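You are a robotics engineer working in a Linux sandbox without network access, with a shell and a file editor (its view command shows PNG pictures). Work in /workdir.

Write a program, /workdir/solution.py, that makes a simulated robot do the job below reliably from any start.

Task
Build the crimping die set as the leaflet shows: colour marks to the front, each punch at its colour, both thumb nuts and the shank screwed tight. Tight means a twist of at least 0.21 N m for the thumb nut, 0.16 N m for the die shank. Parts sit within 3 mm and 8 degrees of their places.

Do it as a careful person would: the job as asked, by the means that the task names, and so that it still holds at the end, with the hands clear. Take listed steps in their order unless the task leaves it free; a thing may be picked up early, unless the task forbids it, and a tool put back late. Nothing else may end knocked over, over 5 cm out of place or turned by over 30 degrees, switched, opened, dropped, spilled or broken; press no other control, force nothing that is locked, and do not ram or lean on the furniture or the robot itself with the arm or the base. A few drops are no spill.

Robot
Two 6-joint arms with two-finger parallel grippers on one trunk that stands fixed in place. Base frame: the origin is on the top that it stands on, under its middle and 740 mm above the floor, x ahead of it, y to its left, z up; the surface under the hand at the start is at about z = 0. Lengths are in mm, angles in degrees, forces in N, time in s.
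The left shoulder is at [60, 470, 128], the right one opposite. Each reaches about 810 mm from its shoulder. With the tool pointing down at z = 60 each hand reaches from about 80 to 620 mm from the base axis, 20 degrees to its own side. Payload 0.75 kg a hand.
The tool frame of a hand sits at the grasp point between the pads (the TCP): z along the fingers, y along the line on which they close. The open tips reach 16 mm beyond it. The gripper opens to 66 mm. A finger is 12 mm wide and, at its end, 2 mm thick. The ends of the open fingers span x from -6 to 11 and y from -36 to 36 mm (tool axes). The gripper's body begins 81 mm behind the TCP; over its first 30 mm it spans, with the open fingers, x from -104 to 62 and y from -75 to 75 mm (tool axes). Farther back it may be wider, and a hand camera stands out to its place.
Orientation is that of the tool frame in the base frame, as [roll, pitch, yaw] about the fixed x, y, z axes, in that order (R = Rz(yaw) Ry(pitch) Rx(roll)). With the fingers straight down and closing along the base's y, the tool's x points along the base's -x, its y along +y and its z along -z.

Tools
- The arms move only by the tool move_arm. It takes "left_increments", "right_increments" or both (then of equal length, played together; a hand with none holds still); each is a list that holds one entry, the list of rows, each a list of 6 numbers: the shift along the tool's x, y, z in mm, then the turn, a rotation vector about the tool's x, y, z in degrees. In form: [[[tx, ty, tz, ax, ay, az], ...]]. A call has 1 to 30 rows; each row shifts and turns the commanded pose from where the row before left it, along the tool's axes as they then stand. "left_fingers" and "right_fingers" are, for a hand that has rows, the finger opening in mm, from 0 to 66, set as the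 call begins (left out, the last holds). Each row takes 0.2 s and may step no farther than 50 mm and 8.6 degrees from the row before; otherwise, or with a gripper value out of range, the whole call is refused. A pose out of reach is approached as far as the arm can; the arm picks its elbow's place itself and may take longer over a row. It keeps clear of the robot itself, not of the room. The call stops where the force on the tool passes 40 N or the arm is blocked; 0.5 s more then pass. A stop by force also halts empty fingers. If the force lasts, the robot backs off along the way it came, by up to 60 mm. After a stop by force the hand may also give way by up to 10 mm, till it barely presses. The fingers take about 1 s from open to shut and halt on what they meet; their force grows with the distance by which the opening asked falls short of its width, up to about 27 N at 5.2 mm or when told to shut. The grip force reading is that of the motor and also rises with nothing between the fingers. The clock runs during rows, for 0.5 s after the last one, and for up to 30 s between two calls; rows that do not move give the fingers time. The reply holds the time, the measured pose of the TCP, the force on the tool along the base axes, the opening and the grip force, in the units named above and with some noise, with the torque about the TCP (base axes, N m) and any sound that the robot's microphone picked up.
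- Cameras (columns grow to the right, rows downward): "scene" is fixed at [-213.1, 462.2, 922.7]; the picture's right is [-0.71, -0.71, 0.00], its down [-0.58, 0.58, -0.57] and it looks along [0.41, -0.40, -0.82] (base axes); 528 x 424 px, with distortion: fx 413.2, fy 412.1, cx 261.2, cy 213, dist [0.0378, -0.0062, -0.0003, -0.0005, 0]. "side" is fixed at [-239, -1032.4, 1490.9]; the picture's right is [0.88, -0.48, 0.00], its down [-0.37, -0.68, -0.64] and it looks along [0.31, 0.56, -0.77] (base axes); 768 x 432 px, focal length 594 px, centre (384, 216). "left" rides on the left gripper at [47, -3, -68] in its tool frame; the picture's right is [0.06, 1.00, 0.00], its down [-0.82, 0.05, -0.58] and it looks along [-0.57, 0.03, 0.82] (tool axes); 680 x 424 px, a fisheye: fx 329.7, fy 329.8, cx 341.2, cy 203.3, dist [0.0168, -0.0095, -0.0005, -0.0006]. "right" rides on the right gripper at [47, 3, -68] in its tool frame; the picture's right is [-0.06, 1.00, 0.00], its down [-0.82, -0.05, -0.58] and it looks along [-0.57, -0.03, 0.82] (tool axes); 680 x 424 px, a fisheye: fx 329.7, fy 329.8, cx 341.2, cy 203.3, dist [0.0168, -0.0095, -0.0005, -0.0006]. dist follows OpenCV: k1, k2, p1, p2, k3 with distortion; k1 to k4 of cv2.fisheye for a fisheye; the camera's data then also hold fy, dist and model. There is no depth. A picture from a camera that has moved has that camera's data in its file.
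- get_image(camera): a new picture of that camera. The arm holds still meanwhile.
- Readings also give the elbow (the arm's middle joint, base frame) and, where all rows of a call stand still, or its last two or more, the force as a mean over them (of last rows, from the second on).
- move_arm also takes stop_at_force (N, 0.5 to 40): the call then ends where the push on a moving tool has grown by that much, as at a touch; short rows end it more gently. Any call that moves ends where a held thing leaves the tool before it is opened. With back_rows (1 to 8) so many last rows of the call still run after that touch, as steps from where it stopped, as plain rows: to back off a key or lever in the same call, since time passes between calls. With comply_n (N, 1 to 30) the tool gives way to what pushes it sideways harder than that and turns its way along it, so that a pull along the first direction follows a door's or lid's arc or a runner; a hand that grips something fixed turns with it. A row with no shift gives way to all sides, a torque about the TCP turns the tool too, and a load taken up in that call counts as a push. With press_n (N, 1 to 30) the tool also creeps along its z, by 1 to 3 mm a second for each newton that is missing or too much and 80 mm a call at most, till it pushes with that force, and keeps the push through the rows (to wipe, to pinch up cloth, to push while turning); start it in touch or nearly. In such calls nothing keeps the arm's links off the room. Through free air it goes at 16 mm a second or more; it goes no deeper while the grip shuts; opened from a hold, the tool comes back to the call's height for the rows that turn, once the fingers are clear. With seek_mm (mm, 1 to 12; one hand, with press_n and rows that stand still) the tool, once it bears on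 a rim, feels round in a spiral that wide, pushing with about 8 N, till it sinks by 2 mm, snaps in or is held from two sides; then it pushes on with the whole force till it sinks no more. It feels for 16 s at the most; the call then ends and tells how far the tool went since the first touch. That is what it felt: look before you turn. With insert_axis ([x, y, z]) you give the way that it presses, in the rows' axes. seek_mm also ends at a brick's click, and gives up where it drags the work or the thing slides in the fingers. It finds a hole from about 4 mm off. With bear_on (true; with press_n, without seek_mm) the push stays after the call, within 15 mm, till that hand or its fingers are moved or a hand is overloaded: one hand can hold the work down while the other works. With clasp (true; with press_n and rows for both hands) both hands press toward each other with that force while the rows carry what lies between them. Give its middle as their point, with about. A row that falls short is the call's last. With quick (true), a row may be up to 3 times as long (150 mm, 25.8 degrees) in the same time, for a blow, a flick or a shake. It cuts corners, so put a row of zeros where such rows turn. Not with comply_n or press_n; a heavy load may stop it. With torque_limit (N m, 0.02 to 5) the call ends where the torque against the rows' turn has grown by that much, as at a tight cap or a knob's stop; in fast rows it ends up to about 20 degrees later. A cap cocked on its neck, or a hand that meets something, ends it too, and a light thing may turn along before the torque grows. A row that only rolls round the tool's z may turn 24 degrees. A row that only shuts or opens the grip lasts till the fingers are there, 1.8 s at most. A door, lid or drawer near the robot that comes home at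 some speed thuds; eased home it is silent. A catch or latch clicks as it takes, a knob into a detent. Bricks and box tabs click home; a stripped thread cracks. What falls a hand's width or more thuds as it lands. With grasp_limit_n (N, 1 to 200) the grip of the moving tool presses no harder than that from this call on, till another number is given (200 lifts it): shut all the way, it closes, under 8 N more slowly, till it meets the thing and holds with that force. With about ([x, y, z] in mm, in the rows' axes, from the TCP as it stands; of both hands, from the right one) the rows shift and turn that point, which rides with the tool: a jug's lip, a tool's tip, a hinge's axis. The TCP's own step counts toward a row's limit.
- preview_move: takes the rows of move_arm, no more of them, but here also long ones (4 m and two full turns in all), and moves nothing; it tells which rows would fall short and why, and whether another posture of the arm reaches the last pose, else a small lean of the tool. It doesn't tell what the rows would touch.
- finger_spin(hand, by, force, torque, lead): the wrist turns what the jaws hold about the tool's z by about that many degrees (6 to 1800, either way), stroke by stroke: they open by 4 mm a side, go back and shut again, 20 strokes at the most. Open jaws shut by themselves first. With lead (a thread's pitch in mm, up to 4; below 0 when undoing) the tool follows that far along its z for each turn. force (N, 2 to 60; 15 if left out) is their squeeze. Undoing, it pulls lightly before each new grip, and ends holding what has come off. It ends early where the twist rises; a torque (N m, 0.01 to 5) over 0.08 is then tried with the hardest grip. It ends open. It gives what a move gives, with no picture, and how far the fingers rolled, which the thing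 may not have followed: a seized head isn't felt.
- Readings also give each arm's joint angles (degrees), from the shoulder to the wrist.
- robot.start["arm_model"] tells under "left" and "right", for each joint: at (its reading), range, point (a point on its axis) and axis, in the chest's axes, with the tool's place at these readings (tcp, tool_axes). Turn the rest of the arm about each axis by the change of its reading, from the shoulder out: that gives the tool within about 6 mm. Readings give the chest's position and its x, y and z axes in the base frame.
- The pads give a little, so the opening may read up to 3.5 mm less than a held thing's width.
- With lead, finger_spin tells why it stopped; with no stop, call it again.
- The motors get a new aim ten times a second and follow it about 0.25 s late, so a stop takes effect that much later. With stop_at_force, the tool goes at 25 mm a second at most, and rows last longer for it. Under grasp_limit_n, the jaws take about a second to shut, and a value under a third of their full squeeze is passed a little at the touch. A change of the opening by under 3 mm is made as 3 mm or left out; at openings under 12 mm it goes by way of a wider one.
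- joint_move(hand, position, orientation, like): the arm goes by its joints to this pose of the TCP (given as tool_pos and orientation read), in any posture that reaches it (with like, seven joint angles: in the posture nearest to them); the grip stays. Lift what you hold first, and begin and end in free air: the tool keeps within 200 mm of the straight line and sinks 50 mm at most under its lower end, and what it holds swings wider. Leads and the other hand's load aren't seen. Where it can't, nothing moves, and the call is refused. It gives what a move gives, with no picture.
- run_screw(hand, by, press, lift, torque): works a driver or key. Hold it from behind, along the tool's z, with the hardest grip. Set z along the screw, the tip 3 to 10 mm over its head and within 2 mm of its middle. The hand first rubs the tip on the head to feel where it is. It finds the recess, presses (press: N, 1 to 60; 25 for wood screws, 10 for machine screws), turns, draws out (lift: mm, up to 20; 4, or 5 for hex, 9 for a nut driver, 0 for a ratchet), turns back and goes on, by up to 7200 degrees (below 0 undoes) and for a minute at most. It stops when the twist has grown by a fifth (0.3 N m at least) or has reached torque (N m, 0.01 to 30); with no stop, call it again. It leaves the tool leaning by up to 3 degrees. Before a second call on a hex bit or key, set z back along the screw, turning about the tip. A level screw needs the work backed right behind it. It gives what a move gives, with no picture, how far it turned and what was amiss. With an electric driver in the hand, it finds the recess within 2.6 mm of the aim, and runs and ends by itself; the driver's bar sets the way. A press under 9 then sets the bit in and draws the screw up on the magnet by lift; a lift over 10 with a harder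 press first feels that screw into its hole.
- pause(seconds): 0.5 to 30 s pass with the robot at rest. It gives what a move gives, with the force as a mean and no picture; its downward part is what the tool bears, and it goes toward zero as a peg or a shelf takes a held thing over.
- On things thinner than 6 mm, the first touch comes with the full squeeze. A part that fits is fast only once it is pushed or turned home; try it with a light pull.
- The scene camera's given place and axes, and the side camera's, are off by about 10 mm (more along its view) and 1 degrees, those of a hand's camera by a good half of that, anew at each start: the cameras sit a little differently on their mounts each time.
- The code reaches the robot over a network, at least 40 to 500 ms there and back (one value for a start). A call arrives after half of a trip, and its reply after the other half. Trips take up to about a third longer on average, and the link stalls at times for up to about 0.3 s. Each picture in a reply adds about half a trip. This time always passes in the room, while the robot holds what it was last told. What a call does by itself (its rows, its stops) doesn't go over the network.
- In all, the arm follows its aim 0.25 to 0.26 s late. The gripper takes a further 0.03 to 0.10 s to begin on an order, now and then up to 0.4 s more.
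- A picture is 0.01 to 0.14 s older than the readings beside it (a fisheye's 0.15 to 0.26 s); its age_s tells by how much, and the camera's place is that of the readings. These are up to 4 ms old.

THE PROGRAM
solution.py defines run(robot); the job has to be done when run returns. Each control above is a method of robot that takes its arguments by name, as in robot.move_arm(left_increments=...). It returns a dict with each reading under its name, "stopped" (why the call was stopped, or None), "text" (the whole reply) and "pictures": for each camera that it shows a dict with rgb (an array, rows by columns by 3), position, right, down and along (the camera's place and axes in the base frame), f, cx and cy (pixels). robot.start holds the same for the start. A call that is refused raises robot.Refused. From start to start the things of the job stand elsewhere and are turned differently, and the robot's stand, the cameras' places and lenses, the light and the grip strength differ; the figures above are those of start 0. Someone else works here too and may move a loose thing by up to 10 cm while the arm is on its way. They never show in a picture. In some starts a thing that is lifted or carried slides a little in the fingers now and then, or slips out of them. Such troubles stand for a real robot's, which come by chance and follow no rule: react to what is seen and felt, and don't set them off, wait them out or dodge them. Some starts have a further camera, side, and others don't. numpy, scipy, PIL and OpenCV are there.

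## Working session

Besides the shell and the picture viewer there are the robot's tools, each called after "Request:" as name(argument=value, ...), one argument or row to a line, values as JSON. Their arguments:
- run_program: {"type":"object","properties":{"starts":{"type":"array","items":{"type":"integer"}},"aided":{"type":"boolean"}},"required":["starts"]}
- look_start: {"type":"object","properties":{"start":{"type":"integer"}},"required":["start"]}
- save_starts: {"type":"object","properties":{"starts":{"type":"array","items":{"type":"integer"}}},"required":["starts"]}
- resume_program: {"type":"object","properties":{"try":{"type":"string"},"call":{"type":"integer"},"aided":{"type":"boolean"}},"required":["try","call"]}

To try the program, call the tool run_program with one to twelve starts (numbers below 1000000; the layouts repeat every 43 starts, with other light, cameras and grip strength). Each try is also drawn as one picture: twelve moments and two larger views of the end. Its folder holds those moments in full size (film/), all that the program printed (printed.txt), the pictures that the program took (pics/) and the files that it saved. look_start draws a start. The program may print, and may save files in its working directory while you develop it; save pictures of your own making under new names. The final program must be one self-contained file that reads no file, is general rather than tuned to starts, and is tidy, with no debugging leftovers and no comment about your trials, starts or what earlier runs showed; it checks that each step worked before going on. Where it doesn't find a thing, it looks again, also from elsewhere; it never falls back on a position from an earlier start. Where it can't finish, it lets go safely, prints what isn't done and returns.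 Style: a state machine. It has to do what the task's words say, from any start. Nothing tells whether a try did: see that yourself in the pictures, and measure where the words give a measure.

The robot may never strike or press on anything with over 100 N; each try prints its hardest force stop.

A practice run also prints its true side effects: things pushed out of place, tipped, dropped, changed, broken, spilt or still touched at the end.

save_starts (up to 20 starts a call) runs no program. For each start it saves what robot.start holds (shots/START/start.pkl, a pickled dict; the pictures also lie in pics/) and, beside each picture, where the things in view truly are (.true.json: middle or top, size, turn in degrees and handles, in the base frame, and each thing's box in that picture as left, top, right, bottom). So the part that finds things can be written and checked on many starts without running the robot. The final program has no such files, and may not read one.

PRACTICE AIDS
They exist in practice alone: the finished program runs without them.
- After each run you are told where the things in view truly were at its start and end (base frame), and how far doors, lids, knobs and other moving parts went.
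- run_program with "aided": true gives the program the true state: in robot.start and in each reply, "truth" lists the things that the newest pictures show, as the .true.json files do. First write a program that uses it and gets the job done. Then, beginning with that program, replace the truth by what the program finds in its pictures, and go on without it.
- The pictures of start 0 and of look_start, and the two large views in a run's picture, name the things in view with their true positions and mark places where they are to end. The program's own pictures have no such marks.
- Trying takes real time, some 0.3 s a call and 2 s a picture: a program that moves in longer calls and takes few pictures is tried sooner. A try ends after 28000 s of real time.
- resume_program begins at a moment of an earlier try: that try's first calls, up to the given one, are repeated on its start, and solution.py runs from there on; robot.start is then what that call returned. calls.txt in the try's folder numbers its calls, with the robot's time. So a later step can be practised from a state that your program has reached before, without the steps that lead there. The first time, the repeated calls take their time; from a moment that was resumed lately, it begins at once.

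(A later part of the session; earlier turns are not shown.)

```bash
cd /workdir && cat src/5_arm.py src/8_cell.py
```

```text
# ---------------------------------------------------------------- the arms

class Trouble(Exception):
    """A step did not go as planned."""


FRICTION = np.array([0.26, 0.5, 0.45, 0.09, 0.1, 0.3])       # how far a joint trails its command
JOINT_TOLERANCE = np.array([0.02, 0.025, 0.035, 0.06, 0.06, 0.15])
SOFTNESS = 0.45e-3          # of the shoulder and the elbow, in degrees per N mm
FINE_STEP = 2.3             # the shortest step that the arm follows well


class Arm:
    """One arm, its calibration, and the ways to move it. All poses taken and given are true poses."""

    def __init__(self, robot, side):
        self.robot, self.side = robot, side
        self.errors = np.zeros(15)          # joint offsets, camera mount, place of the shoulder
        self.read(robot.start)
        self.aim = self.joints              # joint angles of the commanded pose
        self.aim_known = False              # stops and screwing shift the commanded pose
        self.bias = np.zeros(6)             # what the commands need beyond sag and friction
        self.friction = FRICTION
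        self.direction = np.zeros(6)        # in which each joint last turned
        self.opening = OPEN
        self.weight = 0.0                   # of what the hand holds, in N
        self.sightings = []

    def read(self, reply):
        side = self.side
        turn = Rotation.from_euler("xyz", reply[side + "_orientation"], degrees=True).as_rotvec(degrees=True)
        self.joints = backward(side, pose(reply[side + "_tool_pos"], turn))
        self.force = np.array(reply[side + "_wrist_force"], float)
        self.torque = np.array(reply[side + "_torque"], float)
        self.gap, self.grip = reply[side + "_finger_gap"], reply[side + "_grasp_force"]
        self.text = reply.get("text", "")
        self.t = reply["t"]  #D

    def tool_at(self, joints, errors=None):
        errors = self.errors if errors is None else errors
        return shift(*errors[12:]) @ forward(self.side, joints + errors[:6])

    def joints_for(self, tool):
        return backward(self.side, shift(*-self.errors[12:]) @ tool) - self.errors[:6]

    def room(self, tool):
        return joint_room(self.joints_for(tool))

    @property
    def tool(self):
        return self.tool_at(self.joints)

    @property
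    def mount(self):
        return MOUNTS[self.side] @ untwist(self.errors[6:12])

    def sag(self, joints):
        """How far the commands have to lie beyond the joints to bear the weight of the arm and its load."""
        _, q2, q3, q4, q5, _ = np.radians(joints)
        upper, fore = np.sin(q2 + 0.2), np.sin(q2 + q3)
        hand = fore * np.cos(q5) + np.cos(q2 + q3) * np.sin(q5) * np.cos(q4)
        levers = np.array([0, UPPER_ARM * upper, 0, 0, 0, 0]) + np.array([0, 1, 1, 0, 0, 0]) * (FOREARM * fore + HAND * hand)
        own = np.array([0, -upper - 0.5 * fore, -0.62 * fore, 0.65 * np.sin(q4) * np.sin(q5) * fore, -0.45 * hand, 0])
        return own - SOFTNESS * self.weight * levers

    def look(self):
        reply = self.robot.get_image(camera=self.side)
        CALLS[0] += 1  #D
        view = View(self, reply["pictures"][self.side]["rgb"])
        view.n = len(VIEWS)  #D
        VIEWS.append(dict(side=self.side, tag="", joints=self.joints, gap=self.gap, errors=self.errors.copy(), t=self.t, truth=reply.get("truth")))  #D
        np.save(f"v{view.n:03d}.npy", view.rgb); pickle.dump((VIEWS, MOVES, FITS), open("log.pkl", "wb"))  #D
        return view

    def call(self, control, **arguments):
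        CALLS[0] += 1  #D
        try:
            reply = getattr(self.robot, control)(**arguments)
        except self.robot.Refused as refusal:
            raise Trouble(f"{control} was refused: {refusal}") from refusal
        self.read(reply)
        if reply["stopped"] or "out of reach" in self.text:
            self.aim, self.aim_known = self.joints, False
            note("STOPPED", self.side, control, reply["stopped"], [l for l in self.text.split("\n") if "reach" in l])  #D
            return False
        return True

    def send(self, aims, opening=None, rest=0, **options):
        """Runs through the joint aims, one row each if it is short enough. Tells whether the arm got through unstopped."""
        self.opening = self.opening if opening is None else float(np.clip(opening, 0, OPEN))
        path = [self.aim]
        for q in aims:
            step = twist(inverse(forward(self.side, path[-1])) @ forward(self.side, q))
            path += list(np.linspace(path[-1], q, 2 + int(max(norm(step[:3]) / 48, norm(step[3:]) / 8.3)))[1:])
        path += path[-1:] * rest
        for first in range(0, len(path) - 1, 30):
            tools = [forward(self.side, q) for q in path[first:first + 31]]
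            rows = [twist(inverse(a) @ b).round(4).tolist() for a, b in zip(tools, tools[1:])]
            before = self.joints  #D
            if not self.call("move_arm", **{self.side + "_increments": [rows], self.side + "_fingers": self.opening}, **options):
                return False
            self.aim = path[first + len(rows)]
            MOVES.append((self.side, self.t, before, self.aim, self.joints, self.force, self.gap, self.grip, len(rows), self.aim_known))  #D
        return True

    def regain_aim(self):
        """Commands the present pose outright, so that the commanded pose is known again."""
        aim = self.joints + self.sag(self.joints) + np.clip(self.bias, -0.5, 0.5)
        tool = forward(self.side, aim)
        self.aim_known = self.call(
            "joint_move", hand=self.side, position=tool[:3, 3].tolist(),
            orientation=Rotation.from_matrix(tool[:3, :3]).as_euler("xyz", degrees=True).tolist(),
            like=np.insert(aim * JOINT_SIGNS[self.side], 2, 0).tolist())
        self.aim, self.direction = aim if self.aim_known else self.joints, np.zeros(6)
        MOVES.append((self.side, self.t, self.joints, self.aim, self.joints, self.force, self.gap, self.grip, 0, self.aim_known))  #D

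    def sweep(self, path, opening=None, speed=1.0):
        """Moves through free air along straight lines in joint space, starting and ending gently."""
        fine, start = [self.aim], self.joints
        for q in path:
            fine += list(np.linspace(fine[-1], q + self.sag(q), 13)[1:])
        tools = [forward(self.side, q) for q in fine]
        steps = np.array([twist(inverse(a) @ b) for a, b in zip(tools, tools[1:])])
        length = np.r_[0, np.cumsum(np.maximum(norm(steps[:, :3], 1) / (44 * speed), norm(steps[:, 3:], 1) / 7.6) + 1e-6)]
        pace = np.r_[0.3, 0.7, np.ones(max(0, int(np.ceil(length[-1] - 2)))), 0.7, 0.3]
        marks = np.cumsum(pace) / pace.sum() * length[-1]
        aims = np.array([np.interp(marks, length, column) for column in np.transpose(fine)]).T
        directions = np.clip(4 * np.diff([start, *aims], axis=0), -1, 1)
        if not self.send(aims + self.friction * directions, opening, rest=1):
            raise Trouble(f"the {self.side} arm was stopped on its way")
        self.bias, self.direction = 0.5 * np.clip(path[-1] - self.joints, -0.6, 0.6), np.zeros(6)

    def nudge(self, goal, opening=None):
        """One straight move toward the goal that allows for the joints' friction, and learns from what is still missing."""
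        start, end = self.tool, self.joints_for(goal)
        way = twist(inverse(start) @ goal)
        rows = 1 + int(np.ceil(max(norm(way[:3]) / 12, norm(way[3:]) / 3.5)))
        direction = np.sign(end - self.joints) * (abs(end - self.joints) > JOINT_TOLERANCE)
        path = [self.joints_for(start @ untwist(way * (1 - left ** 2))) for left in np.linspace(1, 0, rows + 1)[1:]]
        aims = [np.where(direction != 0, q + self.sag(q) + self.bias + direction * self.friction, self.aim) for q in path]
        if not self.send(aims, opening):
            raise Trouble(f"the {self.side} arm was stopped")
        self.learn(end, direction)

    def learn(self, end, direction):
        missing, turned = abs(direction) * (end - self.joints), direction * self.direction < 0
        if abs(self.force[2] + self.weight) < 5:
            self.friction = np.clip(self.friction + 0.15 * turned * direction * missing, 0.4 * FRICTION, 2 * FRICTION)
        self.bias = np.clip(self.bias + (0.75 - 0.15 * turned) * missing, -3, 3)
        self.direction = np.where(direction != 0, direction, self.direction)

    def glide(self, aside, down):
        """A short step down that leaves the commanded orientation alone; the arm follows it more truly than any other.

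        Of the shift aside, it makes as much as it can without a shoulder or an elbow turning back.
        """
        straight, wanted = (self.joints_for(shift(*part, -down) @ self.tool) - self.joints for part in ((0, 0), aside))
        share = min([1.0] + [0.85 * a / (a - b) for a, b in zip(straight[1:3], wanted[1:3]) if a * b < 0.15 * a * a])
        outward = rotation((0, 0, self.joints[0]))[:2, 0]
        way = np.sign(wanted[0]) * (abs(wanted[0]) > JOINT_TOLERANCE[0])
        end, start = self.joints + wanted, forward(self.side, self.aim)
        swing = end[0] + self.bias[0] + way * self.friction[0] - self.aim[0] if way else 0.0
        wrist = start[:3, 3] - HAND * start[:3, 2] - SHOULDER[self.side]
        step = np.r_[max(share, 0.5) * (aside @ outward) * outward, -down] + rotation((0, 0, swing)) @ wrist - wrist
        parts = [1 - FINE_STEP / down, 1] if down > 2 * FINE_STEP else [1]
        if not self.send([backward(self.side, shift(*part * step) @ start) for part in parts]):
            raise Trouble(f"the {self.side} arm was stopped")
        self.learn(end, np.array([way, 0, 0, 0, 0, 0]))
        self.direction[1:3] = np.sign(straight[1:3])
        self.bias[1:3] = (self.aim - self.joints - self.sag(self.joints) - self.direction * self.friction)[1:3]

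    def step_to(self, goal, points, opening=None):
        """Brings the points of the tool to where the goal puts them: by gliding, if that is enough."""
        off = np.atleast_2d(apply(goal, points) - apply(self.tool, points))
        x, y, z = middle = off.mean(0)
        onward = np.sign(self.joints_for(shift(z=-1) @ self.tool) - self.joints)[1:3] @ self.direction[1:3] == 2
        turned = norm(twist(inverse(self.tool) @ goal)[3:]) > 1.2 or norm((off - middle)[:, :2], 1).max() > 0.45
        if onward and not turned and z < -1 and np.hypot(x, y) < 3 and opening in (None, self.opening):
            self.glide(middle[:2], max(-z, FINE_STEP))
            self.how = "g"  #D
        else:
            self.nudge(goal, opening)
            self.how = "n"  #D

    def miss(self, goal, points=TIP):
        """How far points of the tool are from where the goal would put them: sideways at the most, and over it."""
        off = np.atleast_2d(apply(self.tool, points) - apply(goal, points))
        return norm(off[:, :2], 1).max(), off[:, 2].mean()

    def close_in(self, goal, points=TIP, tolerance=1.0, opening=None):
        """Comes down to the goal through free air in short steps; starts over if the points end outside the tolerance."""
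        trace = []  #D
        for attempt in range(5):
            if attempt:
                self.nudge(shift(z=5.5 * FINE_STEP) @ goal)
            for height in FINE_STEP * np.array([4, 3, 2, 1, 0]):
                if height < self.miss(goal, points)[1] - 1.3 and (height in (0, 2 * FINE_STEP) or tolerance < 1.2):
                    self.step_to(shift(z=height) @ goal, points, opening)
                    trace.append(self.how + "%.1f/%.1f" % self.miss(goal, points))  #D
            if self.miss(goal, points)[0] < tolerance * (1 + attempt / 3):
                break
        note("   close", *trace)  #D

    def lower(self, goal, steps, force=8.0, points=TIP, guided=-np.inf):
        """Goes down the goal's vertical until it is there or bears on something; gives the height that is left.

        steps gives the step for a height. Below the height guided, the tool keeps to the line that it is led along.
        """
        free, bias, stalls = [], self.bias.copy(), 0
        trace = []  #D
        while (left := self.miss(goal, points)[1]) > 1:
            step = min(steps(left), left)
            self.step_to(shift(z=-step) @ self.tool if left < guided else shift(z=left - step) @ goal, points)
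            gone = left - self.miss(goal, points)[1]
            push = self.force[2] + self.weight - np.clip(np.median(free[-4:] or [1]), 0, 3)
            trace.append(self.how + "%.1f/%.1f" % self.miss(goal, points) + f":{self.force[2]:.0f}")  #D
            if gone > 0.6 * step and push < force:
                free.append(self.force[2] + self.weight)
                bias, stalls = self.bias.copy(), 0
            else:
                stalls += 1
                if push > 2 * force or (gone < 0.5 * step and push > force) or stalls > 6:
                    break
        note("   lower", *trace)  #D
        self.bias = bias
        return self.miss(goal, points)[1]

    def rise(self, height, step=100.0):
        """Goes straight up, correcting after each step."""
        start = self.tool
        for z in np.linspace(0, height, int(np.ceil(height / step)) + 1)[1:]:
            goal = shift(z=z) @ start
            if self.room(goal) > -2:
                self.nudge(goal)

    def set_fingers(self, opening):
        self.send([], opening, rest=4)

    def relax(self):
        """Takes back whatever the command lies beyond the arm's place, so that nothing springs when the fingers open."""
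        tool, push = forward(self.side, self.joints), self.force + (0, 0, self.weight)
        levers = np.array([forward(self.side, self.joints + 0.01 * axis)[:3, 3] - tool[:3, 3] for axis in np.eye(6)[:3]]) / np.radians(0.01)
        neutral = self.joints + self.sag(self.joints)
        if self.aim_known:
            self.bias[:3] = np.clip(self.aim[:3] + SOFTNESS * levers @ push - neutral[:3], -0.7, 0.7)
        self.send([neutral + self.bias * (1, 1, 1, 0, 0, 0)])
        self.direction = np.zeros(6)

    def roll(self, to, down=0.0, opening=None, **options):
        """Turns the last joint to this angle while sinking a little. Tells whether it got there unstopped."""
        aim = self.aim + self.joints_for(shift(z=-down) @ self.tool) - self.joints
        rows = 1 + int(abs(to - self.aim[5]) / 8)
        return self.send(np.linspace(self.aim, np.r_[aim[:5], to], rows + 1)[1:], opening, rest=1, **options)

    def rub(self, goal, radius):
        """Circles about the goal's vertical, ever wider and then back, so that a load that bears on a rim can drop in."""
        start, turns = self.tool, np.arange(1, 61) / 12
        radii = radius * np.interp(turns, (0, 3.5, 4, 5), (0.12, 1, 1, 0))
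        sink = twist(inverse(start) @ goal)
        path = [self.joints_for(shift(*r * rotation((0, 0, 360 * turn))[:2, 0]) @ start @ untwist(sink * min(1, turn)))
                for r, turn in zip(radii, turns)]
        directions = np.clip(np.diff([self.joints, *path], axis=0) / JOINT_TOLERANCE, -1, 1)
< truncated lines 263-381 >
... them."""
        lowest = min(apply(self.arm.tool, self.cloud()), key=lambda point: point[2])
        height = (PILLAR_TOP + 10 if self.bench.by_shoe(lowest, 5) else over_table) - lowest[2]
        if height > 0:
            self.arm.rise(height, step=8)

    def view_of(self, arm, target, distances=(350, 420), leans=(-12, 0, 12), past=Shape(), unlike=()):
        """Takes a picture from the handiest viewpoint that sees the target past a shape and unlike other pictures; or None."""
        def effort(option):
            tool, distance, lean = option
            likeness = max((unit(target - view.camera[:3, 3]) @ unit(target - (tool @ arm.mount)[:3, 3]) for view in unlike), default=0)
            moving = abs(arm.joints_for(tool) - arm.joints) @ (1, 1, 1, 0.7, 0.7, 0.4) / 4
            return moving + 40 * distances.index(distance) + 25 * leans.index(lean) + 900 * max(0, likeness - 0.6)

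        target, obstacles, cloud = np.array(target, float), self.bench.obstacles(), self.cloud()
        for tool, _, _ in sorted(viewpoints(arm, target, distances, leans), key=effort):
            if free_space(obstacles, cloud, tool) > TRAVEL_MARGIN + 5 and not past.hides((tool @ arm.mount)[:3, 3], target[None], grow=6).any():
                self.use(arm)
                self.travel(tool, OPEN)
                return arm.look()
        return None

    def look_for(self, part, spot, other_side):
        """Looks for a missing part on the table about a spot; tells whether it is there."""
        view = self.view_of(self.nearest_arm(spot), spot, (250, 300, 360, 420), (0, 12, -12) if other_side else (-12, 0, 12))
        if view:
            self.bench.update([view], any_way=[part.kind])
        return part.rest is not None and self.inspect(part)

    def views_around(self, target, arms, distances, past=Shape()):
        """Pictures of the target from different sides, one by each of these arms, past a shape if that can be."""
        views, leans = [], (22, 10, 34, -5)
        for arm in arms:
            view = self.view_of(arm, target, distances, leans, past, views) or self.view_of(arm, target, distances, leans, unlike=views)
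            views += [view] * bool(view)
        if not views:
            raise Trouble("no camera gets a view of the place")
        return views

    def inspect(self, part):
        """Looks at a part on the table from two sides to tell how it lies; tells whether it is there."""
        target, known = np.r_[part.place[:2, 3], 12], self.bench.obstacles(part)
        views = self.views_around(target, [self.nearest_arm(target)] * 2, (170, 210, 260, 320, 400), known)
        inspection = Inspection(part.kind, views, known, self.bench.lookalikes(part))
        options = list(inspection.on_table(target))
        if len(views) > 1 and all(option.score < 0.5 for option in options):
            options += inspection.tumbled(target, 50)
        note("identify", part.kind.name, [v.n for v in inspection.views], [(o.rest.name, round(float(o.score), 2)) for o in sorted(options, key=lambda o: -o.score)[:14:2]])  #D
        return self.take_best(part, options, 0.33)

    def inspect_shoe(self, part, seats):
        """Looks from all round for a part in one of these seats, on the shoe or against it; tells whether it is there."""
        bench = self.bench
        target = bench.shoe[:3, 3] + (0, 0, 45)
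        arms = sorted(self.arms, key=lambda arm: arm is not self.arm)
        views = self.views_around(target, [arm for arm in arms for _ in range(3 if arm is self.nearest_arm(target) else 2)], (240, 290, 340))
        for view in views:
            fit = locate_shoe(view, bench.assembly(), bench.shoe, view.covers())
            if fit.support > 0.35:
                view.correction = bench.shoe @ inverse(fit.pose)
        inspection = Inspection(part.kind, views, bench.obstacles(part), bench.lookalikes(part))
        options = list(inspection.seated(bench.shoe @ seat for seat in seats))
        if all(option.score < 0.5 for option in options):
            options += inspection.tumbled(target, 150)
        note("on shoe", part.kind.name, [v.n for v in inspection.views], [(o.rest.name, round(float(o.score), 2), apply(inverse(self.bench.shoe) @ o.pose, (0, 0, o.kind.height / 2)), o.pose[:3, 2]) for o in sorted(options, key=lambda o: -o.score)[:3]])  #D
        return self.take_best(part, options, 0.4)

    @staticmethod
    def take_best(part, options, least):
        best = max(options, key=lambda option: option.score, default=Part(part.kind))
        part.rest, part.place = (best.rest, best.place) if best.score > least else (None, part.place)
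        return part.rest is not None

    def nearest_arm(self, point):
        return min(self.arms, key=lambda arm: norm(point[:2] - SHOULDER[arm.side][:2]))

    def survey(self):
        """Pictures of the whole table."""
        views = (self.view_of(arm, (x, np.copysign(y, SHOULDER[arm.side][1]), 0)) for arm in self.arms for x, y in SURVEY_SPOTS)
        return [view for view in views if view]

    def covers(self, view):
        """The fingers and their load."""
        return view.covers() + self.load.kind.shape.moved(view.tool @ self.held) if self.load else view.covers()

    def sight_fingers(self, arm, views):
        """Finds how the camera sits on the hand, from the mean of its pictures, in which only the fingers are sharp."""
        view = View(arm, np.mean([view.rgb for view in views if view.arm is arm], axis=0))
        tool = view.tool
        fit = view.fit(finger_edges(view.gap), tool, Shape(), (12, 12, 12, 0.7, 0.7, 0.7), (6, 4, 3, 2, 1.5, 1.2), tool @ shift(*finger_offset(view)))
        note("fingers", arm.side, fit.support, twist(inverse(tool) @ fit.pose))  #D
        if fit.support < 0.6:
            raise Trouble(f"the {arm.side} camera does not show its fingers")
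        arm.note_sighting(view, "fingers", fit)
        calibrate([arm], np.eye(4))

    def sight_shoe(self, view):
        """Adds the shoe in this picture to the calibration; tells whether it was seen well."""
        shoe, covers = self.bench.shoe, view.covers()
        fit = view.fit(SHOE, shoe, covers, (15, 15, 15, 4, 4, 4), (5, 4, 3, 2, 1.5, 1.2, 1.2), view.slide(SHOE, shoe, covers, 24))
        if fit.support < 0.8 and (guess := guess_shoe(view, SHOE, covers)).support > fit.support and apart(guess.pose, shoe) < 90:
            place = guess.pose @ about_z(180 * (guess.pose[:3, 0] @ shoe[:3, 0] < 0))
            fit = view.fit(SHOE, place, covers, (15, 15, 15, 4, 4, 4), (1.5, 1.2))
        note("shoe", view.n, view.arm.side, fit.support, fit.count, twist(inverse(shoe) @ fit.pose))  #D
        if fit.support > 0.7 and fit.count > 150:
            view.arm.note_sighting(view, "shoe", fit)
            self.bench.shoe = calibrate(self.arms, shoe)
            return True
        return False

    def circle_shoe(self, arm):
        """Pictures of the shoe from postures that differ as much as they can."""
        obstacles, cloud = self.bench.obstacles(), gripper_cloud(OPEN)
        options = [(arm.joints_for(tool), tool, distance)
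                   for tool, distance, _ in viewpoints(arm, self.bench.shoe[:3, 3] + (0, 0, 30), (250, 300, 360, 440), (-25, -10, 5, 20, 35))
                   if tool[2, 3] > 150 and free_space(obstacles, cloud, tool, 60) > 50]
        if not options:
            raise Trouble(f"the {arm.side} camera cannot get a view of the shoe")
        chosen = [min(options, key=lambda option: option[2] + abs(option[0][3:] - (0, 70, 0)).sum())]
        for _ in range(7):
            chosen.append(max(options, key=lambda option: min(norm((option[0] - q) * (1, 1, 1, 1, 1, 0.6)) for q, _, _ in chosen) - option[2] / 6))
        self.use(arm)
        while chosen:
            _, tool, _ = chosen.pop(int(np.argmin([abs(q - arm.joints).max() for q, _, _ in chosen])))
            self.travel(tool)
            yield arm.look()

    def calibrate_on_shoe(self, survey):
        """Finds the shoe, the arms' errors and the shoe's front; gives the pictures taken for it."""
        bluest = sorted(survey, key=lambda view: -view.likeness("shoe").sum())[:5]
        fit = max((guess_shoe(view, SHOE, view.covers()) for view in bluest), key=lambda fit: fit.support * fit.count)
        if fit.support < 0.55:
            raise Trouble("the shoe was not found")
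        self.bench.shoe = on_table(*fit.pose[:2, 3], heading(fit.pose))
        views, missed = [], []
        for arm in self.arms[::-1]:
            for view in self.circle_shoe(arm):
                views.append(view)
                if not self.sight_shoe(view):
                    missed.append(view)
        for view in survey + missed:
            if in_picture(view.pixels(self.bench.shoe[:3, 3]), 40):
                self.sight_shoe(view)
        if min(len(arm.sightings) for arm in self.arms) < 4:
            raise Trouble("the shoe was not seen well enough to calibrate the arms")
        votes = [front_vote(view, self.bench.shoe) for view in views]
        note("front", np.array(votes))  #D
        if sum(votes) < 0:
            self.bench.shoe = self.bench.shoe @ about_z(180)
            for arm in self.arms:
                arm.sightings.clear()
        return views

    def sight_part(self, view, part):
        """Refines the place of a part on the table; tells whether it is there."""
        kind, rest = part.kind, part.rest
        covers = view.covers() + self.bench.obstacles(part)
        score, place = view.overlap(view.likeness(kind.colour), rest.patch, part.place, 24)
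        fits = [fit_lying(view, kind, rest, start, covers) for start in (part.place, place, view.slide(rest.shape, part.place, covers, 16))]
        fit = max(fits, key=lambda fit: fit.support)
        note("  part", view.n, kind.name, rest.name, score, fit.support, fit.count, twist(inverse(part.place) @ fit.pose))  #D
        FITS.append(("part", view.n, kind.name, rest.name, fit.pose @ rest.part, fit.support))  #D
        if score < 0.15 or fit.support < 0.35 or score + 1.5 * fit.support < 1.15:
            return False
        part.place = levelled(fit.pose)
        return True

    def sight_load(self, view):
        """Refines how the part sits between the fingers, where it may have slid or tipped; tells whether it may be there."""
        def fitted(change, doubt=0.0):
            fit = view.fit(shape, place @ change, covers, (3, 0.6, 3, 1.5, 3, 1.5), (5, 3, 2, 1.5, 1.2, 1.2))
            return fit.support + 0.7 * view.contrast(kind.colour, patch, fit.pose) - doubt, fit

        kind, pinch = self.load.kind, shift(*TIP - (0, 0, 4))
        shape, patch = (shape.moved(inverse(pinch) @ self.held) for shape in (kind.shape, kind.patch or kind.shape))
        place, covers = view.tool @ pinch, view.covers() + self.bench.assembly().moved(self.bench.shoe)
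        options = [fitted(np.eye(4))]
        if options[0][1].count < 15:
            note("  load hidden", view.n)  #D
            return True
        if options[0][1].support < 0.6:
            options += [fitted(shift(*way * length), 0.12) for way in (-place[2, :3], np.eye(3)[2]) for length in (-6, -3, 2, 4, 6, 8, 10, 13)]
            options += [fitted(pose((x, 0, z), (0, tilt, 0)), 0.33) for x, z, tilt in product((0, -3, 3), (0, 5), (-14, -7, 7, 14))]
        score, best = max(options, key=lambda option: option[0])
        note("  load", view.n, options[0][0], options[0][1].support, score, best.support, best.count, twist(inverse(place) @ best.pose))  #D
        FITS.append(("load", view.n, kind.name, None, best.pose @ inverse(pinch) @ self.held, best.support))  #D
        if best.support < 0.25 or max(score - 0.3, best.support) < 0.42:
            return False
        self.held = pinch @ inverse(place) @ best.pose @ inverse(pinch) @ self.held
        return True

    def sight_assembly(self, view, shoe, without=None):
        """The shoe's pose as this picture shows it, starting from a guess."""
        assembly, covers = self.bench.assembly(without), self.covers(view)
        if without:
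            covers += without.shape.moved(shoe)
        doubt = 3, 3, 2, 0.5, 0.5, 1.5
        fit = view.fit(assembly, shoe, covers, doubt, (4, 3, 2, 1.5, 1.2, 1.2))
        if fit.support < 0.6:
            fit = max(fit, view.fit(assembly, view.slide(assembly, shoe, covers, 30), covers, doubt), key=lambda fit: fit.support)
        note("  shoe", view.n, fit.support, fit.count, twist(inverse(shoe) @ fit.pose))  #D
        FITS.append(("shoe", view.n, [(p.kind.name, p.place) for p in self.bench.parts if p.step and p is not without], None, fit.pose, fit.support))  #D
        if fit.support < 0.35:
            return None
        self.bench.shoe = on_table(*fit.pose[:2, 3], heading(fit.pose))
        return fit.pose

    def sight_seated(self, view, shoe, part, doubt):
        """Fits one part on the shoe; the fit's pose is in the shoe's frame."""
        shape, place = part.kind.shape, shoe @ part.place
        covers = self.covers(view) + self.bench.assembly(part).moved(shoe)
        starts = place, view.slide(shape, place, covers, 10)
        fit = max((view.fit(shape, place, covers, doubt, (3, 2, 1.5, 1.2, 1.2), start) for start in starts), key=lambda fit: fit.support)
        FITS.append(("seated", view.n, part.kind.name, shoe @ part.place, fit.pose, fit.support))  #D
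        fit.pose = inverse(shoe) @ fit.pose
        note("  seated", view.n, part.kind.name, fit.support, fit.count, twist(inverse(part.step.seat) @ fit.pose)[:5])  #D
        return fit

    def is_other_plate(self, view, kind, placed):
        """Whether what was taken for the top plate is too bright for it: the punch plate under it has the same outline."""
        if kind is not TOP_PLATE:
            return False
        points = apply(placed, [(x, y, 10) for x in range(-60, 61, 8) for y in range(-18, 19, 6)])
        pixels = view.pixels(points)
        shown = in_picture(pixels) & ~view.covers().hides(view.camera[:3, 3], points)
        note("  black", sample(view.likeness(kind.colour), pixels[shown]).mean(), shown.sum())  #D
        return sample(view.likeness(kind.colour), pixels[shown]).sum() < 0.6 * shown.sum()

    def find_shoe_again(self):
        """Looks for the shoe from farther off, where it was and anywhere else in the picture; gives its pose."""
        bench = self.bench
        for arm, leans in product([self.arm] if self.load else sorted(self.arms, key=lambda arm: arm is not self.arm), ((0, -12), (12, 24))):
            if view := self.view_of(arm, bench.shoe[:3, 3] + (0, 0, 30), (300, 360, 430), leans):
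                fit = locate_shoe(view, bench.assembly(), bench.shoe, self.covers(view))
                note("  shoe again", view.n, fit.support, fit.count, twist(inverse(bench.shoe) @ fit.pose))  #D
                if fit.support > 0.45:
                    bench.shoe = on_table(*fit.pose[:2, 3], heading(fit.pose))
                    return bench.shoe
        raise Trouble("the shoe was not found again")
```

```bash
cd /workdir && cat src/4_parts.py src/6_bench.py src/99_dev.py build.py
```

```text
# ---------------------------------------------------------------- the parts

@dataclass(frozen=True, eq=False)
class Rest:
    """A way in which a part lies on the table. Its frame is level, on the table under the part's middle."""
    name: str
    part: np.ndarray        # the part's pose in that frame
    shape: Shape
    patch: Shape
    yaws: tuple             # the headings that look different


@dataclass(frozen=True, eq=False)
class Kind:
    """A kind of part: how it looks, where it is pinched, and how it may be turned without a change."""
    name: str
    shape: Shape
    colour: str
    height: float
    width: float            # across the fingers
    pinch: float            # height of the finger tips over its foot
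    period: int = 0         # turn about its z after which it looks the same; 0 for a round part
    patch: Shape = None     # the piece of it that has the colour, if not all
    reversible: bool = False
    slant: float = 0.0      # of its axis, when it lies on its side
    raised: float = 0.0     # how high its foot usually is when it stands
    weight: float = 0.5     # in N

    @cached_property
    def rests(self):
        turns = [("upright", np.eye(4), self.period)]
        if self.period == 0:
            turns.append(("lying", about_y(90 + self.slant), 180 if self.reversible else 360))
        elif self.width < 30:
            turns += [("on its side", about_x(90), 360), ("on end", about_y(90), 360)]
        if not self.reversible and not self.raised:
            turns.append(("upside down", about_y(180), self.period))
        rests = []
        for name, turn, period in turns:
            part = turn @ shift(z=-self.height / 2)
            part = shift(z=self.raised * (name == "upright") - self.shape.moved(part).bounds[:, 0, 2].min()) @ part
            rests.append(self.rest(name, part, period))
        return rests

    def rest(self, name, part, period=0):
        yaws = tuple(range(0, max(period, 1), 6 if self.width > 40 else 12))
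        return Rest(name, part, self.shape.moved(part), (self.patch or self.shape).moved(part), yaws)

    @property
    def table_rests(self):
        """The ways in which it can be set down: a punch, that is raised in its rack, topples off its tip."""
        return self.rests[bool(self.raised):]


ANVIL = Kind("anvil", anvil_shape(), "black and steel", 24, 20, 12, 180, weight=1.5)
GUIDE = Kind("strip guide", guide_shape(), "brass", 19, 14, 5, 180)
POST = Kind("stop post", Shape().drum(7.3, 0, 40).circle(3.3, 39).circle(3.3, 1), "orange", 40, 14, 22, reversible=True)
SPRING = Kind("spring", Shape().drum(15.4, 1.7, 48.2).circle(7.8, 48.2).circle(7.8, 1.7).box(8, 8, 0, 50), "blue", 50, 30, 28, reversible=True)
BUSH = Kind("guide bush", Shape().drum(16.6, 0, 5.2).rod(11.6, 5.2, 27).circle(11.6, 27).circle(8.2, 27).circle(8.2, 0),
            "brass", 27, 23, 10, slant=10.5)
PUNCH_PLATE = Kind("punch plate", punch_plate_shape(), "steel", 12, 46, 1.5, 360, Shape().box(98, 23, 9, 12), weight=4.2)
PUNCH_SHAPE = Shape().drum(8.5, 34, 44).rod(4.7, 5, 34).rod(2, 0, 5, top=4.7)
PUNCHES = [Kind(colour + " punch", PUNCH_SHAPE, colour, 44, 17, 35.5, patch=Shape().rod(8.5, 34, 44), slant=-7.8, raised=4)
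           for colour in ("red", "yellow", "green")]
TOP_PLATE = Kind("top plate", plate_shape(10, 8.5).rod(3.95, 10, 21).circle(3, 22), "black", 22, 46, 1.5, 180, weight=3.6)
PLATES = PUNCH_PLATE, TOP_PLATE
NUT = Kind("thumb nut", nut_shape(), "steel", 16, 30, 5, patch=Shape().rod(15.6, 13, 16))
SHANK = Kind("shank", shank_shape(), "steel", 40, 26, 14)
RACK = Kind("rack", Shape().block(61, 22, 0, 30, spacing=6), "wood", 30, 44, 0, 180)


@dataclass(eq=False)
class Part:
    """A part, and where it is known to be: lying at a place, or with rest None in a hand or on the shoe."""
    kind: Kind
    rest: Rest = None
    place: np.ndarray = None
    step: "Step" = None     # the step that put it on the shoe; its place is then in the shoe's frame
    score: float = 0.0
    cramped: bool = False   # whether it takes a narrow opening or an odd grasp to get at it

    @property
    def pose(self):
        return self.place if self.rest is None else self.place @ self.rest.part

    @property
    def shape(self):
        return self.kind.shape.moved(self.pose)


@dataclass(frozen=True, eq=False)
class Step:
    """A step of the leaflet: a part and its seat in the shoe's frame."""
    kind: Kind
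    seat: np.ndarray
    entry: float            # height over the seat at which the part starts to engage
    snug: float             # height at which the fit gets close
    torque: float = 0.0     # that it has to be screwed to, in N m
    host: Kind = None       # the part that takes it, if not the shoe
    drop: float = 0.0       # height from which it may be let slide home

    def holds(self, placed):
        """Whether a part with this pose in the shoe's frame is in this seat, or on its thread."""
        off = inverse(self.seat) @ placed
        facing = not self.kind.period or (heading(off) + 8) % self.kind.period < 16
        return facing and off[2, 2] > 0.99 and norm(off[:2, 3]) < 3.5 and -4 < off[2, 3] < 3.5 + THREAD_LENGTH * bool(self.torque)


def over_pillars(kind, z, snug, torque=0.0):
    return [Step(kind, shift(x, 0, z), PILLAR_TOP - z, snug - z, torque) for x in (-PILLAR_X, PILLAR_X)]


STEPS = [
    Step(ANVIL, shift(0, 0, SHOE_TOP), 6, 6),
    *(Step(GUIDE, shift(0, y, SHOE_TOP), 12, 12) for y in (-38, 38)),
    *(Step(POST, shift(x, 0, SHOE_TOP), 12, 12) for x in (-48, 48)),
    *over_pillars(SPRING, SHOE_TOP, PILLAR_SHOULDER),
    *over_pillars(BUSH, 72, PILLAR_SHOULDER),
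    Step(PUNCH_PLATE, shift(0, 0, 77), PILLAR_TOP - 77, 22),
    *(Step(kind, shift(x, 0, 55), 34, 30, host=PUNCH_PLATE, drop=3) for kind, x in zip(PUNCHES, (-PUNCH_PITCH, 0, PUNCH_PITCH))),
    Step(TOP_PLATE, shift(0, 0, 99), PILLAR_TOP - 99, PILLAR_SHOULDER - 99),
    *over_pillars(NUT, 109, PILLAR_TOP, torque=0.21),
    Step(SHANK, shift(0, 0, 109), 12, 12, torque=0.16, host=TOP_PLATE),
]


# ---------------------------------------------------------------- the bench and the ways across it

SIGHT = np.array([341.0, 120.0])     # the pixel at which things are looked at: clear of the fingers
TRAVEL_MARGIN = 24.0


class Bench:
    """What is known to stand on the table."""

    def __init__(self):
        self.shoe = None
        self.leaflet = leaflet_shape(760).moved(shift(470))
        self.parts = [Part(step.kind) for step in STEPS] + [Part(RACK)]
        self.bare = None

    @property
    def loose(self):
        return [part for part in self.parts if part.rest is not None]

    @property
    def missing(self):
        return [part for part in self.parts if part.rest is None and not part.step and part.kind is not RACK]

    def assembly(self, *without):
        """The shoe with all that is on it, in its own frame."""
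        return sum((part.shape for part in self.parts if part.step and part not in without), SHOE)

    def fixtures(self, *without):
        if self.shoe is None:
            return MAST + ARM_BASES + self.leaflet + Shape().box(300, 400, 0, 130, x=300)
        return MAST + ARM_BASES + self.leaflet + self.assembly(*without).moved(self.shoe)

    def obstacles(self, *without):
        return sum((part.shape for part in self.loose if part not in without), self.fixtures(*without))

    def lookalikes(self, part):
        """The known things that have a colour of this part."""
        colours = set(part.kind.colour.split())
        others = [other for other in self.parts if other is not part and colours & set(other.kind.colour.split())]
        seated = sum((other.shape for other in others if other.step), PILLARS if "steel" in colours else Shape())
        return sum((other.shape for other in others if other.rest), seated.moved(self.shoe) + MAST + ARM_BASES + self.leaflet)

    def by_shoe(self, point, margin):
        """Whether the point is over the shoe, or within the margin around it."""
        return (abs(apply(inverse(self.shoe), point)[:2]) < SHOE_BLOCK.bounds[0, 1, :2] + margin).all()

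    def is_bare(self, points):
        cells = np.round((np.asarray(points)[:, :2] - MAP_CORNER) / MAP_CELL).astype(int)
        return self.bare[tuple(np.clip(cells, 0, np.subtract(self.bare.shape, 1)).T)] > 0.5

    def rule_out(self, point):
        """Notes that the table is not free about this point."""
        self.bare[norm(MAP_POINTS[..., :2] - point[:2], 2) < 35] = 0

    def is_on_table(self, part):
        x, y = part.place[:2, 3]
        ring = [(x + 45 * np.cos(a), y + 45 * np.sin(a)) for a in np.arange(16) * np.pi / 8]
        return -45 < x < 740 and abs(y) < 640 and self.is_bare(ring).mean() > 0.4

    def update(self, views, any_way=()):
        """Takes in where the pictures show the loose parts; a part that has gone from its place counts as lost."""
        wanted = [part for part in self.parts if not part.step]
        fixtures = self.fixtures()
        found = [part for part in find_parts(views, list(dict.fromkeys(part.kind for part in wanted)), fixtures, any_way)
                 if part.score > 0.4 and self.is_on_table(part)]
        clears = [view.clear_of(fixtures) for view in views]
        unconfirmed = []
        for part in wanted:
            same = [new for new in found if new.kind is part.kind and part.rest and apart(new.place, part.place) < 20]
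            if new := min(same, key=lambda new: apart(new.place, part.place), default=None):
                found.remove(new)
                part.rest, part.place = new.rest, new.place
                continue
            if part.rest and part.kind is not RACK:
                likenesses = [view.likeness(part.kind.colour) for view in views]
                evidence = colour_evidence(part, views, likenesses, clears)
                if evidence is not None and evidence < 0.2:
                    part.rest = None
            unconfirmed.append(part)
        for new in found:
            owners = [part for part in unconfirmed if part.kind is new.kind
                      and (part.rest is None or (new.score > 0.6 and apart(new.place, part.place) < 125))]
            if owners and not any(clash(new, part) for part in self.loose if part not in owners):
                part = min(owners, key=lambda part: part.rest is not None)
                part.rest, part.place = new.rest, new.place
                unconfirmed.remove(part)
                note("found", part.kind.name, part.rest.name, new.score, part.place[:3, 3], heading(part.place))  #D


def free_space(obstacles, cloud, tool, enough=40.0):
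    points = apply(tool, cloud)
    return min(obstacles.clearance(points, enough), points[:, 2].min())


def raised(arm, joints, height, ahead=0):
    """Joint angles that lift the tool to the height and so far ahead, or as near to that as the arm gets."""
    tool = arm.tool_at(joints)
    lifted = shift(ahead, 0, max(0.0, height - tool[2, 3])) @ tool
    inward = unit(np.r_[SHOULDER[arm.side][:2] - tool[:2, 3], 0])
    for pull in (0, 15, 30, 50, 75, 100, -25, -50):
        candidate = arm.joints_for(shift(*pull * inward) @ lifted)
        if joint_room(candidate) > min(0, joint_room(joints) - 1):
            return candidate
    return joints


def route(arm, goal, obstacles, cloud):
    """Joint waypoints from where the arm is to the goal: up, across and down, ahead around the mast if need be."""
    start, end = arm.joints, arm.joints_for(goal)
    ends = [(tool[:3, 3], free_space(obstacles, cloud, tool) - 4) for tool in (arm.tool, goal)]

    def spare(q):
        tool = arm.tool_at(q)
        needed = min([TRAVEL_MARGIN] + [space + 0.15 * norm(tool[:3, 3] - place) for place, space in ends])
        return free_space(obstacles, cloud, tool) - needed

    def least_spare(path):
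        least = np.inf
        for a, b in zip([start] + path, path):
            for q in np.linspace(a, b, 2 + int(abs(a - b) @ (8, 8, 6, 3, 3, 2) / 20))[1:]:
                least = min(least, spare(q))
                if least < best[0]:
                    return least
        return least

    def paths():
        if abs(start - end).max() < 25:
            yield [end]
        for height in (130, 165, 200, 240, 290):
            yield [raised(arm, start, height), raised(arm, end, height), end]
        for ahead, height in product((45, 100, 170), (130, 165, 200, 240)):
            leads = [[[], [raised(arm, q, height)], [raised(arm, q, 0, ahead)]] for q in (start, end)]
            for first, last in product(*leads):
                yield first + [raised(arm, start, height, ahead), raised(arm, end, height, ahead)] + last + [end]
        chance = np.random.default_rng(0)
        for scatter in np.linspace(5, 35, 40):
            up, over = raised(arm, start, 240), raised(arm, end, 240)
            yield [up, np.clip((up + over) / 2 + scatter * chance.normal(size=6), JOINT_LOW, JOINT_HIGH), over, end]

    best = -14.0, None
    for path in paths():
        best = max(best, (least_spare(path), path), key=lambda option: option[0])
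        if best[0] >= 0:
            break
    if best[1] is None:
        raise Trouble(f"no clear way for the {arm.side} arm")
    return best[1]


def viewpoints(arm, target, distances, leans):
    """Reachable tool poses from which the camera sees the target clear of the fingers."""
    sight = arm.mount[:3, :3] @ rays(SIGHT)
    for distance, lean, yaw in product(distances, leans, range(0, 360, 20)):
        tool = pointing_down(yaw, lean)
        tool[:3, 3] = target - tool[:3, :3] @ (arm.mount[:3, 3] + distance * sight)
        if arm.room(tool) > 3 and norm(tool[:2, 3] - SHOULDER[arm.side][:2]) > 170:
            yield tool, distance, lean


def _fixed(robot):  #D
    kinds = list(dict.fromkeys([s.kind for s in STEPS] + [RACK]))  #D
    return [robot, Arm, Bench, Cell, Job, Part, Move, Shape] + kinds + STEPS + [r for k in kinds for r in k.rests] + [Rest]  #D
def snapshot(job, state):  #D
    ids = {id(o): i for i, o in enumerate(_fixed(job.arm.robot))}  #D
    class P(pickle.Pickler):  #D
        def persistent_id(self, o): return ids.get(id(o))  #D
    P(open(f"s{CALLS[0]}.pkl", "wb")).dump((job, state.__name__, CALLS[0]))  #D
def restore(robot, path):  #D
    fixed = _fixed(robot)  #D
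    class U(pickle.Unpickler):  #D
        def persistent_load(self, i): return fixed[i]  #D
    job, name, CALLS[0] = U(open(path, "rb")).load()  #D
    return job, name  #D
_run = run  #D
def run(robot):  #D
    if robot.start["t"] < 1: return _run(robot)  #D
    job, name = restore(robot, RESUME)  #D
    for k, v in vars(Job(robot)).items(): vars(job).setdefault(k, v)  #D
    for k, v in vars(Cell(robot)).items(): vars(job.cell).setdefault(k, v)  #D
    for a in job.cell.arms: [vars(a).setdefault(k, v) for k, v in vars(Arm(robot, a.side)).items()]  #D
    job.run(getattr(job, STATE or name))  #D
import glob,sys,re
opt=dict(a.split('=') for a in sys.argv[1:] if '=' in a)
src=''.join(open(f).read() for f in sorted(glob.glob('src/[0-9]*.py'),key=lambda f:f.replace('99','z')))
res=glob.glob('/workdir/runs/'+opt['r'].replace('/','*/s')+'.pkl')[0] if 'r' in opt else None
src+=f"DROP = [{opt.get('drop','')}]  #D\n"
src+=f"RESUME, STATE, STOP_AT, STOP_AFTER = {res!r}, {opt.get('state')!r}, {opt.get('at',99)}, {opt.get('after',99)}  #D\n"
if 'final' in sys.argv: src=''.join(l for l in src.splitlines(True) if not l.rstrip().endswith('#D'))
compile(src,'s','exec')
if 'lib' not in sys.argv: open('solution.py','w').write(src)
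if 'final' not in sys.argv: open('tmp/lib.py','w').write(src)
if opt.get('state')=='probe': open('solution.py','a').write(open('tmp/probe.py').read()+'Job.probe=probe\n')
```

```bash
cd /workdir && sed -n 255,300p src/5_arm.py; sed -n 1,90p src/8_cell.py
```

```text
    def rub(self, goal, radius):
        """Circles about the goal's vertical, ever wider and then back, so that a load that bears on a rim can drop in."""
        start, turns = self.tool, np.arange(1, 61) / 12
        radii = radius * np.interp(turns, (0, 3.5, 4, 5), (0.12, 1, 1, 0))
        sink = twist(inverse(start) @ goal)
        path = [self.joints_for(shift(*r * rotation((0, 0, 360 * turn))[:2, 0]) @ start @ untwist(sink * min(1, turn)))
                for r, turn in zip(radii, turns)]
        directions = np.clip(np.diff([self.joints, *path], axis=0) / JOINT_TOLERANCE, -1, 1)
        if not self.send([q + self.sag(q) + self.bias + way * self.friction for q, way in zip(path, directions)]):
            raise Trouble(f"the {self.side} arm was stopped")
        self.direction = np.zeros(6)

    def note_sighting(self, view, thing, fit):
        """Keeps a fit of the shoe or the fingers for the calibration."""
        doubt = np.linalg.inv(fit.information + 1e-4 * np.eye(6)) + np.diag(np.square([0.25] * 3 + [0.1] * 3))
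        self.sightings.append((thing, view.joints, inverse(view.camera) @ fit.pose, np.linalg.cholesky(np.linalg.inv(doubt)).T))

    def misfit(self, errors, shoe):
        mount = MOUNTS[self.side] @ untwist(errors[6:12])
        expected = np.array([1, 0.5, 0.5, 5, 5, 5, 8, 8, 8, 0.7, 0.7, 0.7, 10, 10, 10])
        terms = [errors / expected]
        for thing, joints, seen, weight in self.sightings:
            frame = inverse(shoe) @ self.tool_at(joints, errors) if thing == "shoe" else np.eye(4)
            terms.append(weight @ twist(frame @ mount @ seen))
        return np.concatenate(terms)


VIEWS, MOVES, CALLS, FITS = [], [], [0], []  #D
def calibrate(arms, shoe):
    """Fits the arms' errors and the shoe's place to all sightings; gives the shoe's pose."""
    def misfit(x):
        return np.concatenate([arm.misfit(errors, on_table(*x[:3])) for arm, errors in zip(arms, x[3:].reshape(-1, 15))])

    start = np.r_[shoe[:2, 3], heading(shoe), np.concatenate([arm.errors for arm in arms])]
    best = least_squares(misfit, start, loss="soft_l1", f_scale=2, max_nfev=8).x
    for arm, errors in zip(arms, best[3:].reshape(-1, 15)):
        arm.errors = errors
    note("calib", best[:3], [len(a.sightings) for a in arms], float(np.sqrt((misfit(best) ** 2).mean())), *[a.errors for a in arms])  #D
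    return on_table(*best[:3])


# ---------------------------------------------------------------- looking and getting about

SURVEY_SPOTS = ((230, 350), (400, 350), (520, 300), (500, 90), (370, 110), (230, 100), (80, 110), (90, 280))


def finger_offset(view):
    """Where, within 16 mm of their supposed place, the dark fingers stand out best from the picture."""
    edges, bright = finger_edges(view.gap).edges, cv2.GaussianBlur(view.lab[..., 0], (0, 0), 2)
    pixels, normals = view.image_edges(view.tool, edges[:, :3], edges[:, 3:])
    middles = np.repeat(pixels.reshape(2, -1, 2).mean(1), len(pixels) // 2, axis=0)
    outward = normals * np.sign(((pixels - middles) * normals).sum(1, keepdims=True))
    offsets = np.array(list(product(np.arange(-16, 17, 1.6), repeat=3)))
    pixels = project(apply(inverse(view.arm.mount), edges[:, :3] + offsets[:, None]))
    contrast = sample(bright, pixels + 5 * outward) - sample(bright, pixels - 5 * outward)
    return offsets[np.clip(contrast, -15, 15).mean(1).argmax()]


def guess_shoe(view, assembly, covers):
    """Looks for the shoe by its colour and edges, without a hint of its place."""
    likeness, best = view.likeness("shoe"), Fit(np.eye(4))
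    for middle, _, _ in view.blobs(likeness, 1500)[:2]:
        x, y, _ = view.ground(middle, SHOE_TOP)
        options = [view.overlap(likeness, SHOE_BLOCK, on_table(x, y, yaw), 40) for yaw in range(0, 180, 6)]
        score, place = max(options, key=lambda option: option[0])
        if score > 0.2:
            place = view.overlap(likeness, SHOE_BLOCK, place, 10)[1]
            fit = view.fit(assembly, place, covers, (25, 25, 25, 6, 6, 6), (9, 7, 5, 4, 3, 2, 1.5, 1.2, 1.2))
            best = max(best, fit, key=lambda fit: fit.support * fit.count)
    return best


def locate_shoe(view, assembly, shoe, covers):
    """Fits the shoe where it was; failing that, shifted and turned from there, or wherever its colour is."""
    def fitted(start):
        return view.fit(assembly, start, covers, (8, 8, 3, 1, 1, 5), (7, 5, 4, 3, 2, 1.5, 1.2, 1.2))

    fits = [fitted(shoe)]
    if fits[0].support < 0.65:
        guess = guess_shoe(view, assembly, covers).pose
        fits.append(fitted(guess @ about_z(180 * (guess[:3, 0] @ shoe[:3, 0] < 0))))
        fits += [fitted(view.slide(assembly, shoe @ about_z(turn), covers, 60)) for turn in range(-24, 25, 6)]
    return max(fits, key=lambda fit: fit.support)


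def front_vote(view, shoe):
    """How much brighter the place of the shoe's white front mark is than the place opposite."""
    spots = apply(shoe, [FRONT_MARK, np.multiply(FRONT_MARK, (-1, -1, 1))])
    pixels = view.pixels(spots)
    if not (in_picture(pixels) * sample(view.open_pixels, pixels)).all() or SHOE.moved(shoe).hides(view.camera[:3, 3], spots + (0, 0, 3), 2).any():
        return 0.0
    front, back = sample(cv2.GaussianBlur(view.lab[..., 0], (0, 0), 1.5), pixels)
    return front - back


class Cell:
    """Both arms at the bench, one working at a time, and what is in the working hand."""

    def __init__(self, robot):
        self.arms = [Arm(robot, "right"), Arm(robot, "left")]
        self.bench = Bench()
        self.arm = self.arms[1]
        self.load = None            # the part in the hand
        self.held = np.eye(4)       # its pose in the tool frame

    def use(self, arm):
        if arm is not self.arm:
            self.park()
            self.arm = arm

    def park(self):
        self.travel(shift(330, SHOULDER[self.arm.side][1], 230) @ pointing_down(0), OPEN)

    def cloud(self):
        """Points over the hand and its load, in the tool frame."""
        if self.load:
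            return np.vstack([gripper_cloud(self.arm.gap), apply(self.held, self.load.kind.shape.cloud)])
        return np.vstack([gripper_cloud(OPEN), gripper_cloud(min(self.arm.gap, 40))])

    def travel(self, goal, opening=None):
        arm = self.arm
        if not arm.aim_known:
            arm.regain_aim()
        arm.sweep(route(arm, goal, self.bench.obstacles(), self.cloud()), None if self.load else opening, 0.7 if self.load else 1)

    def get_clear(self, over_table=58):
        """Rises straight up until the hand and its load are over what stands around them."""
        lowest = min(apply(self.arm.tool, self.cloud()), key=lambda point: point[2])
        height = (PILLAR_TOP + 10 if self.bench.by_shoe(lowest, 5) else over_table) - lowest[2]
        if height > 0:
            self.arm.rise(height, step=8)
```

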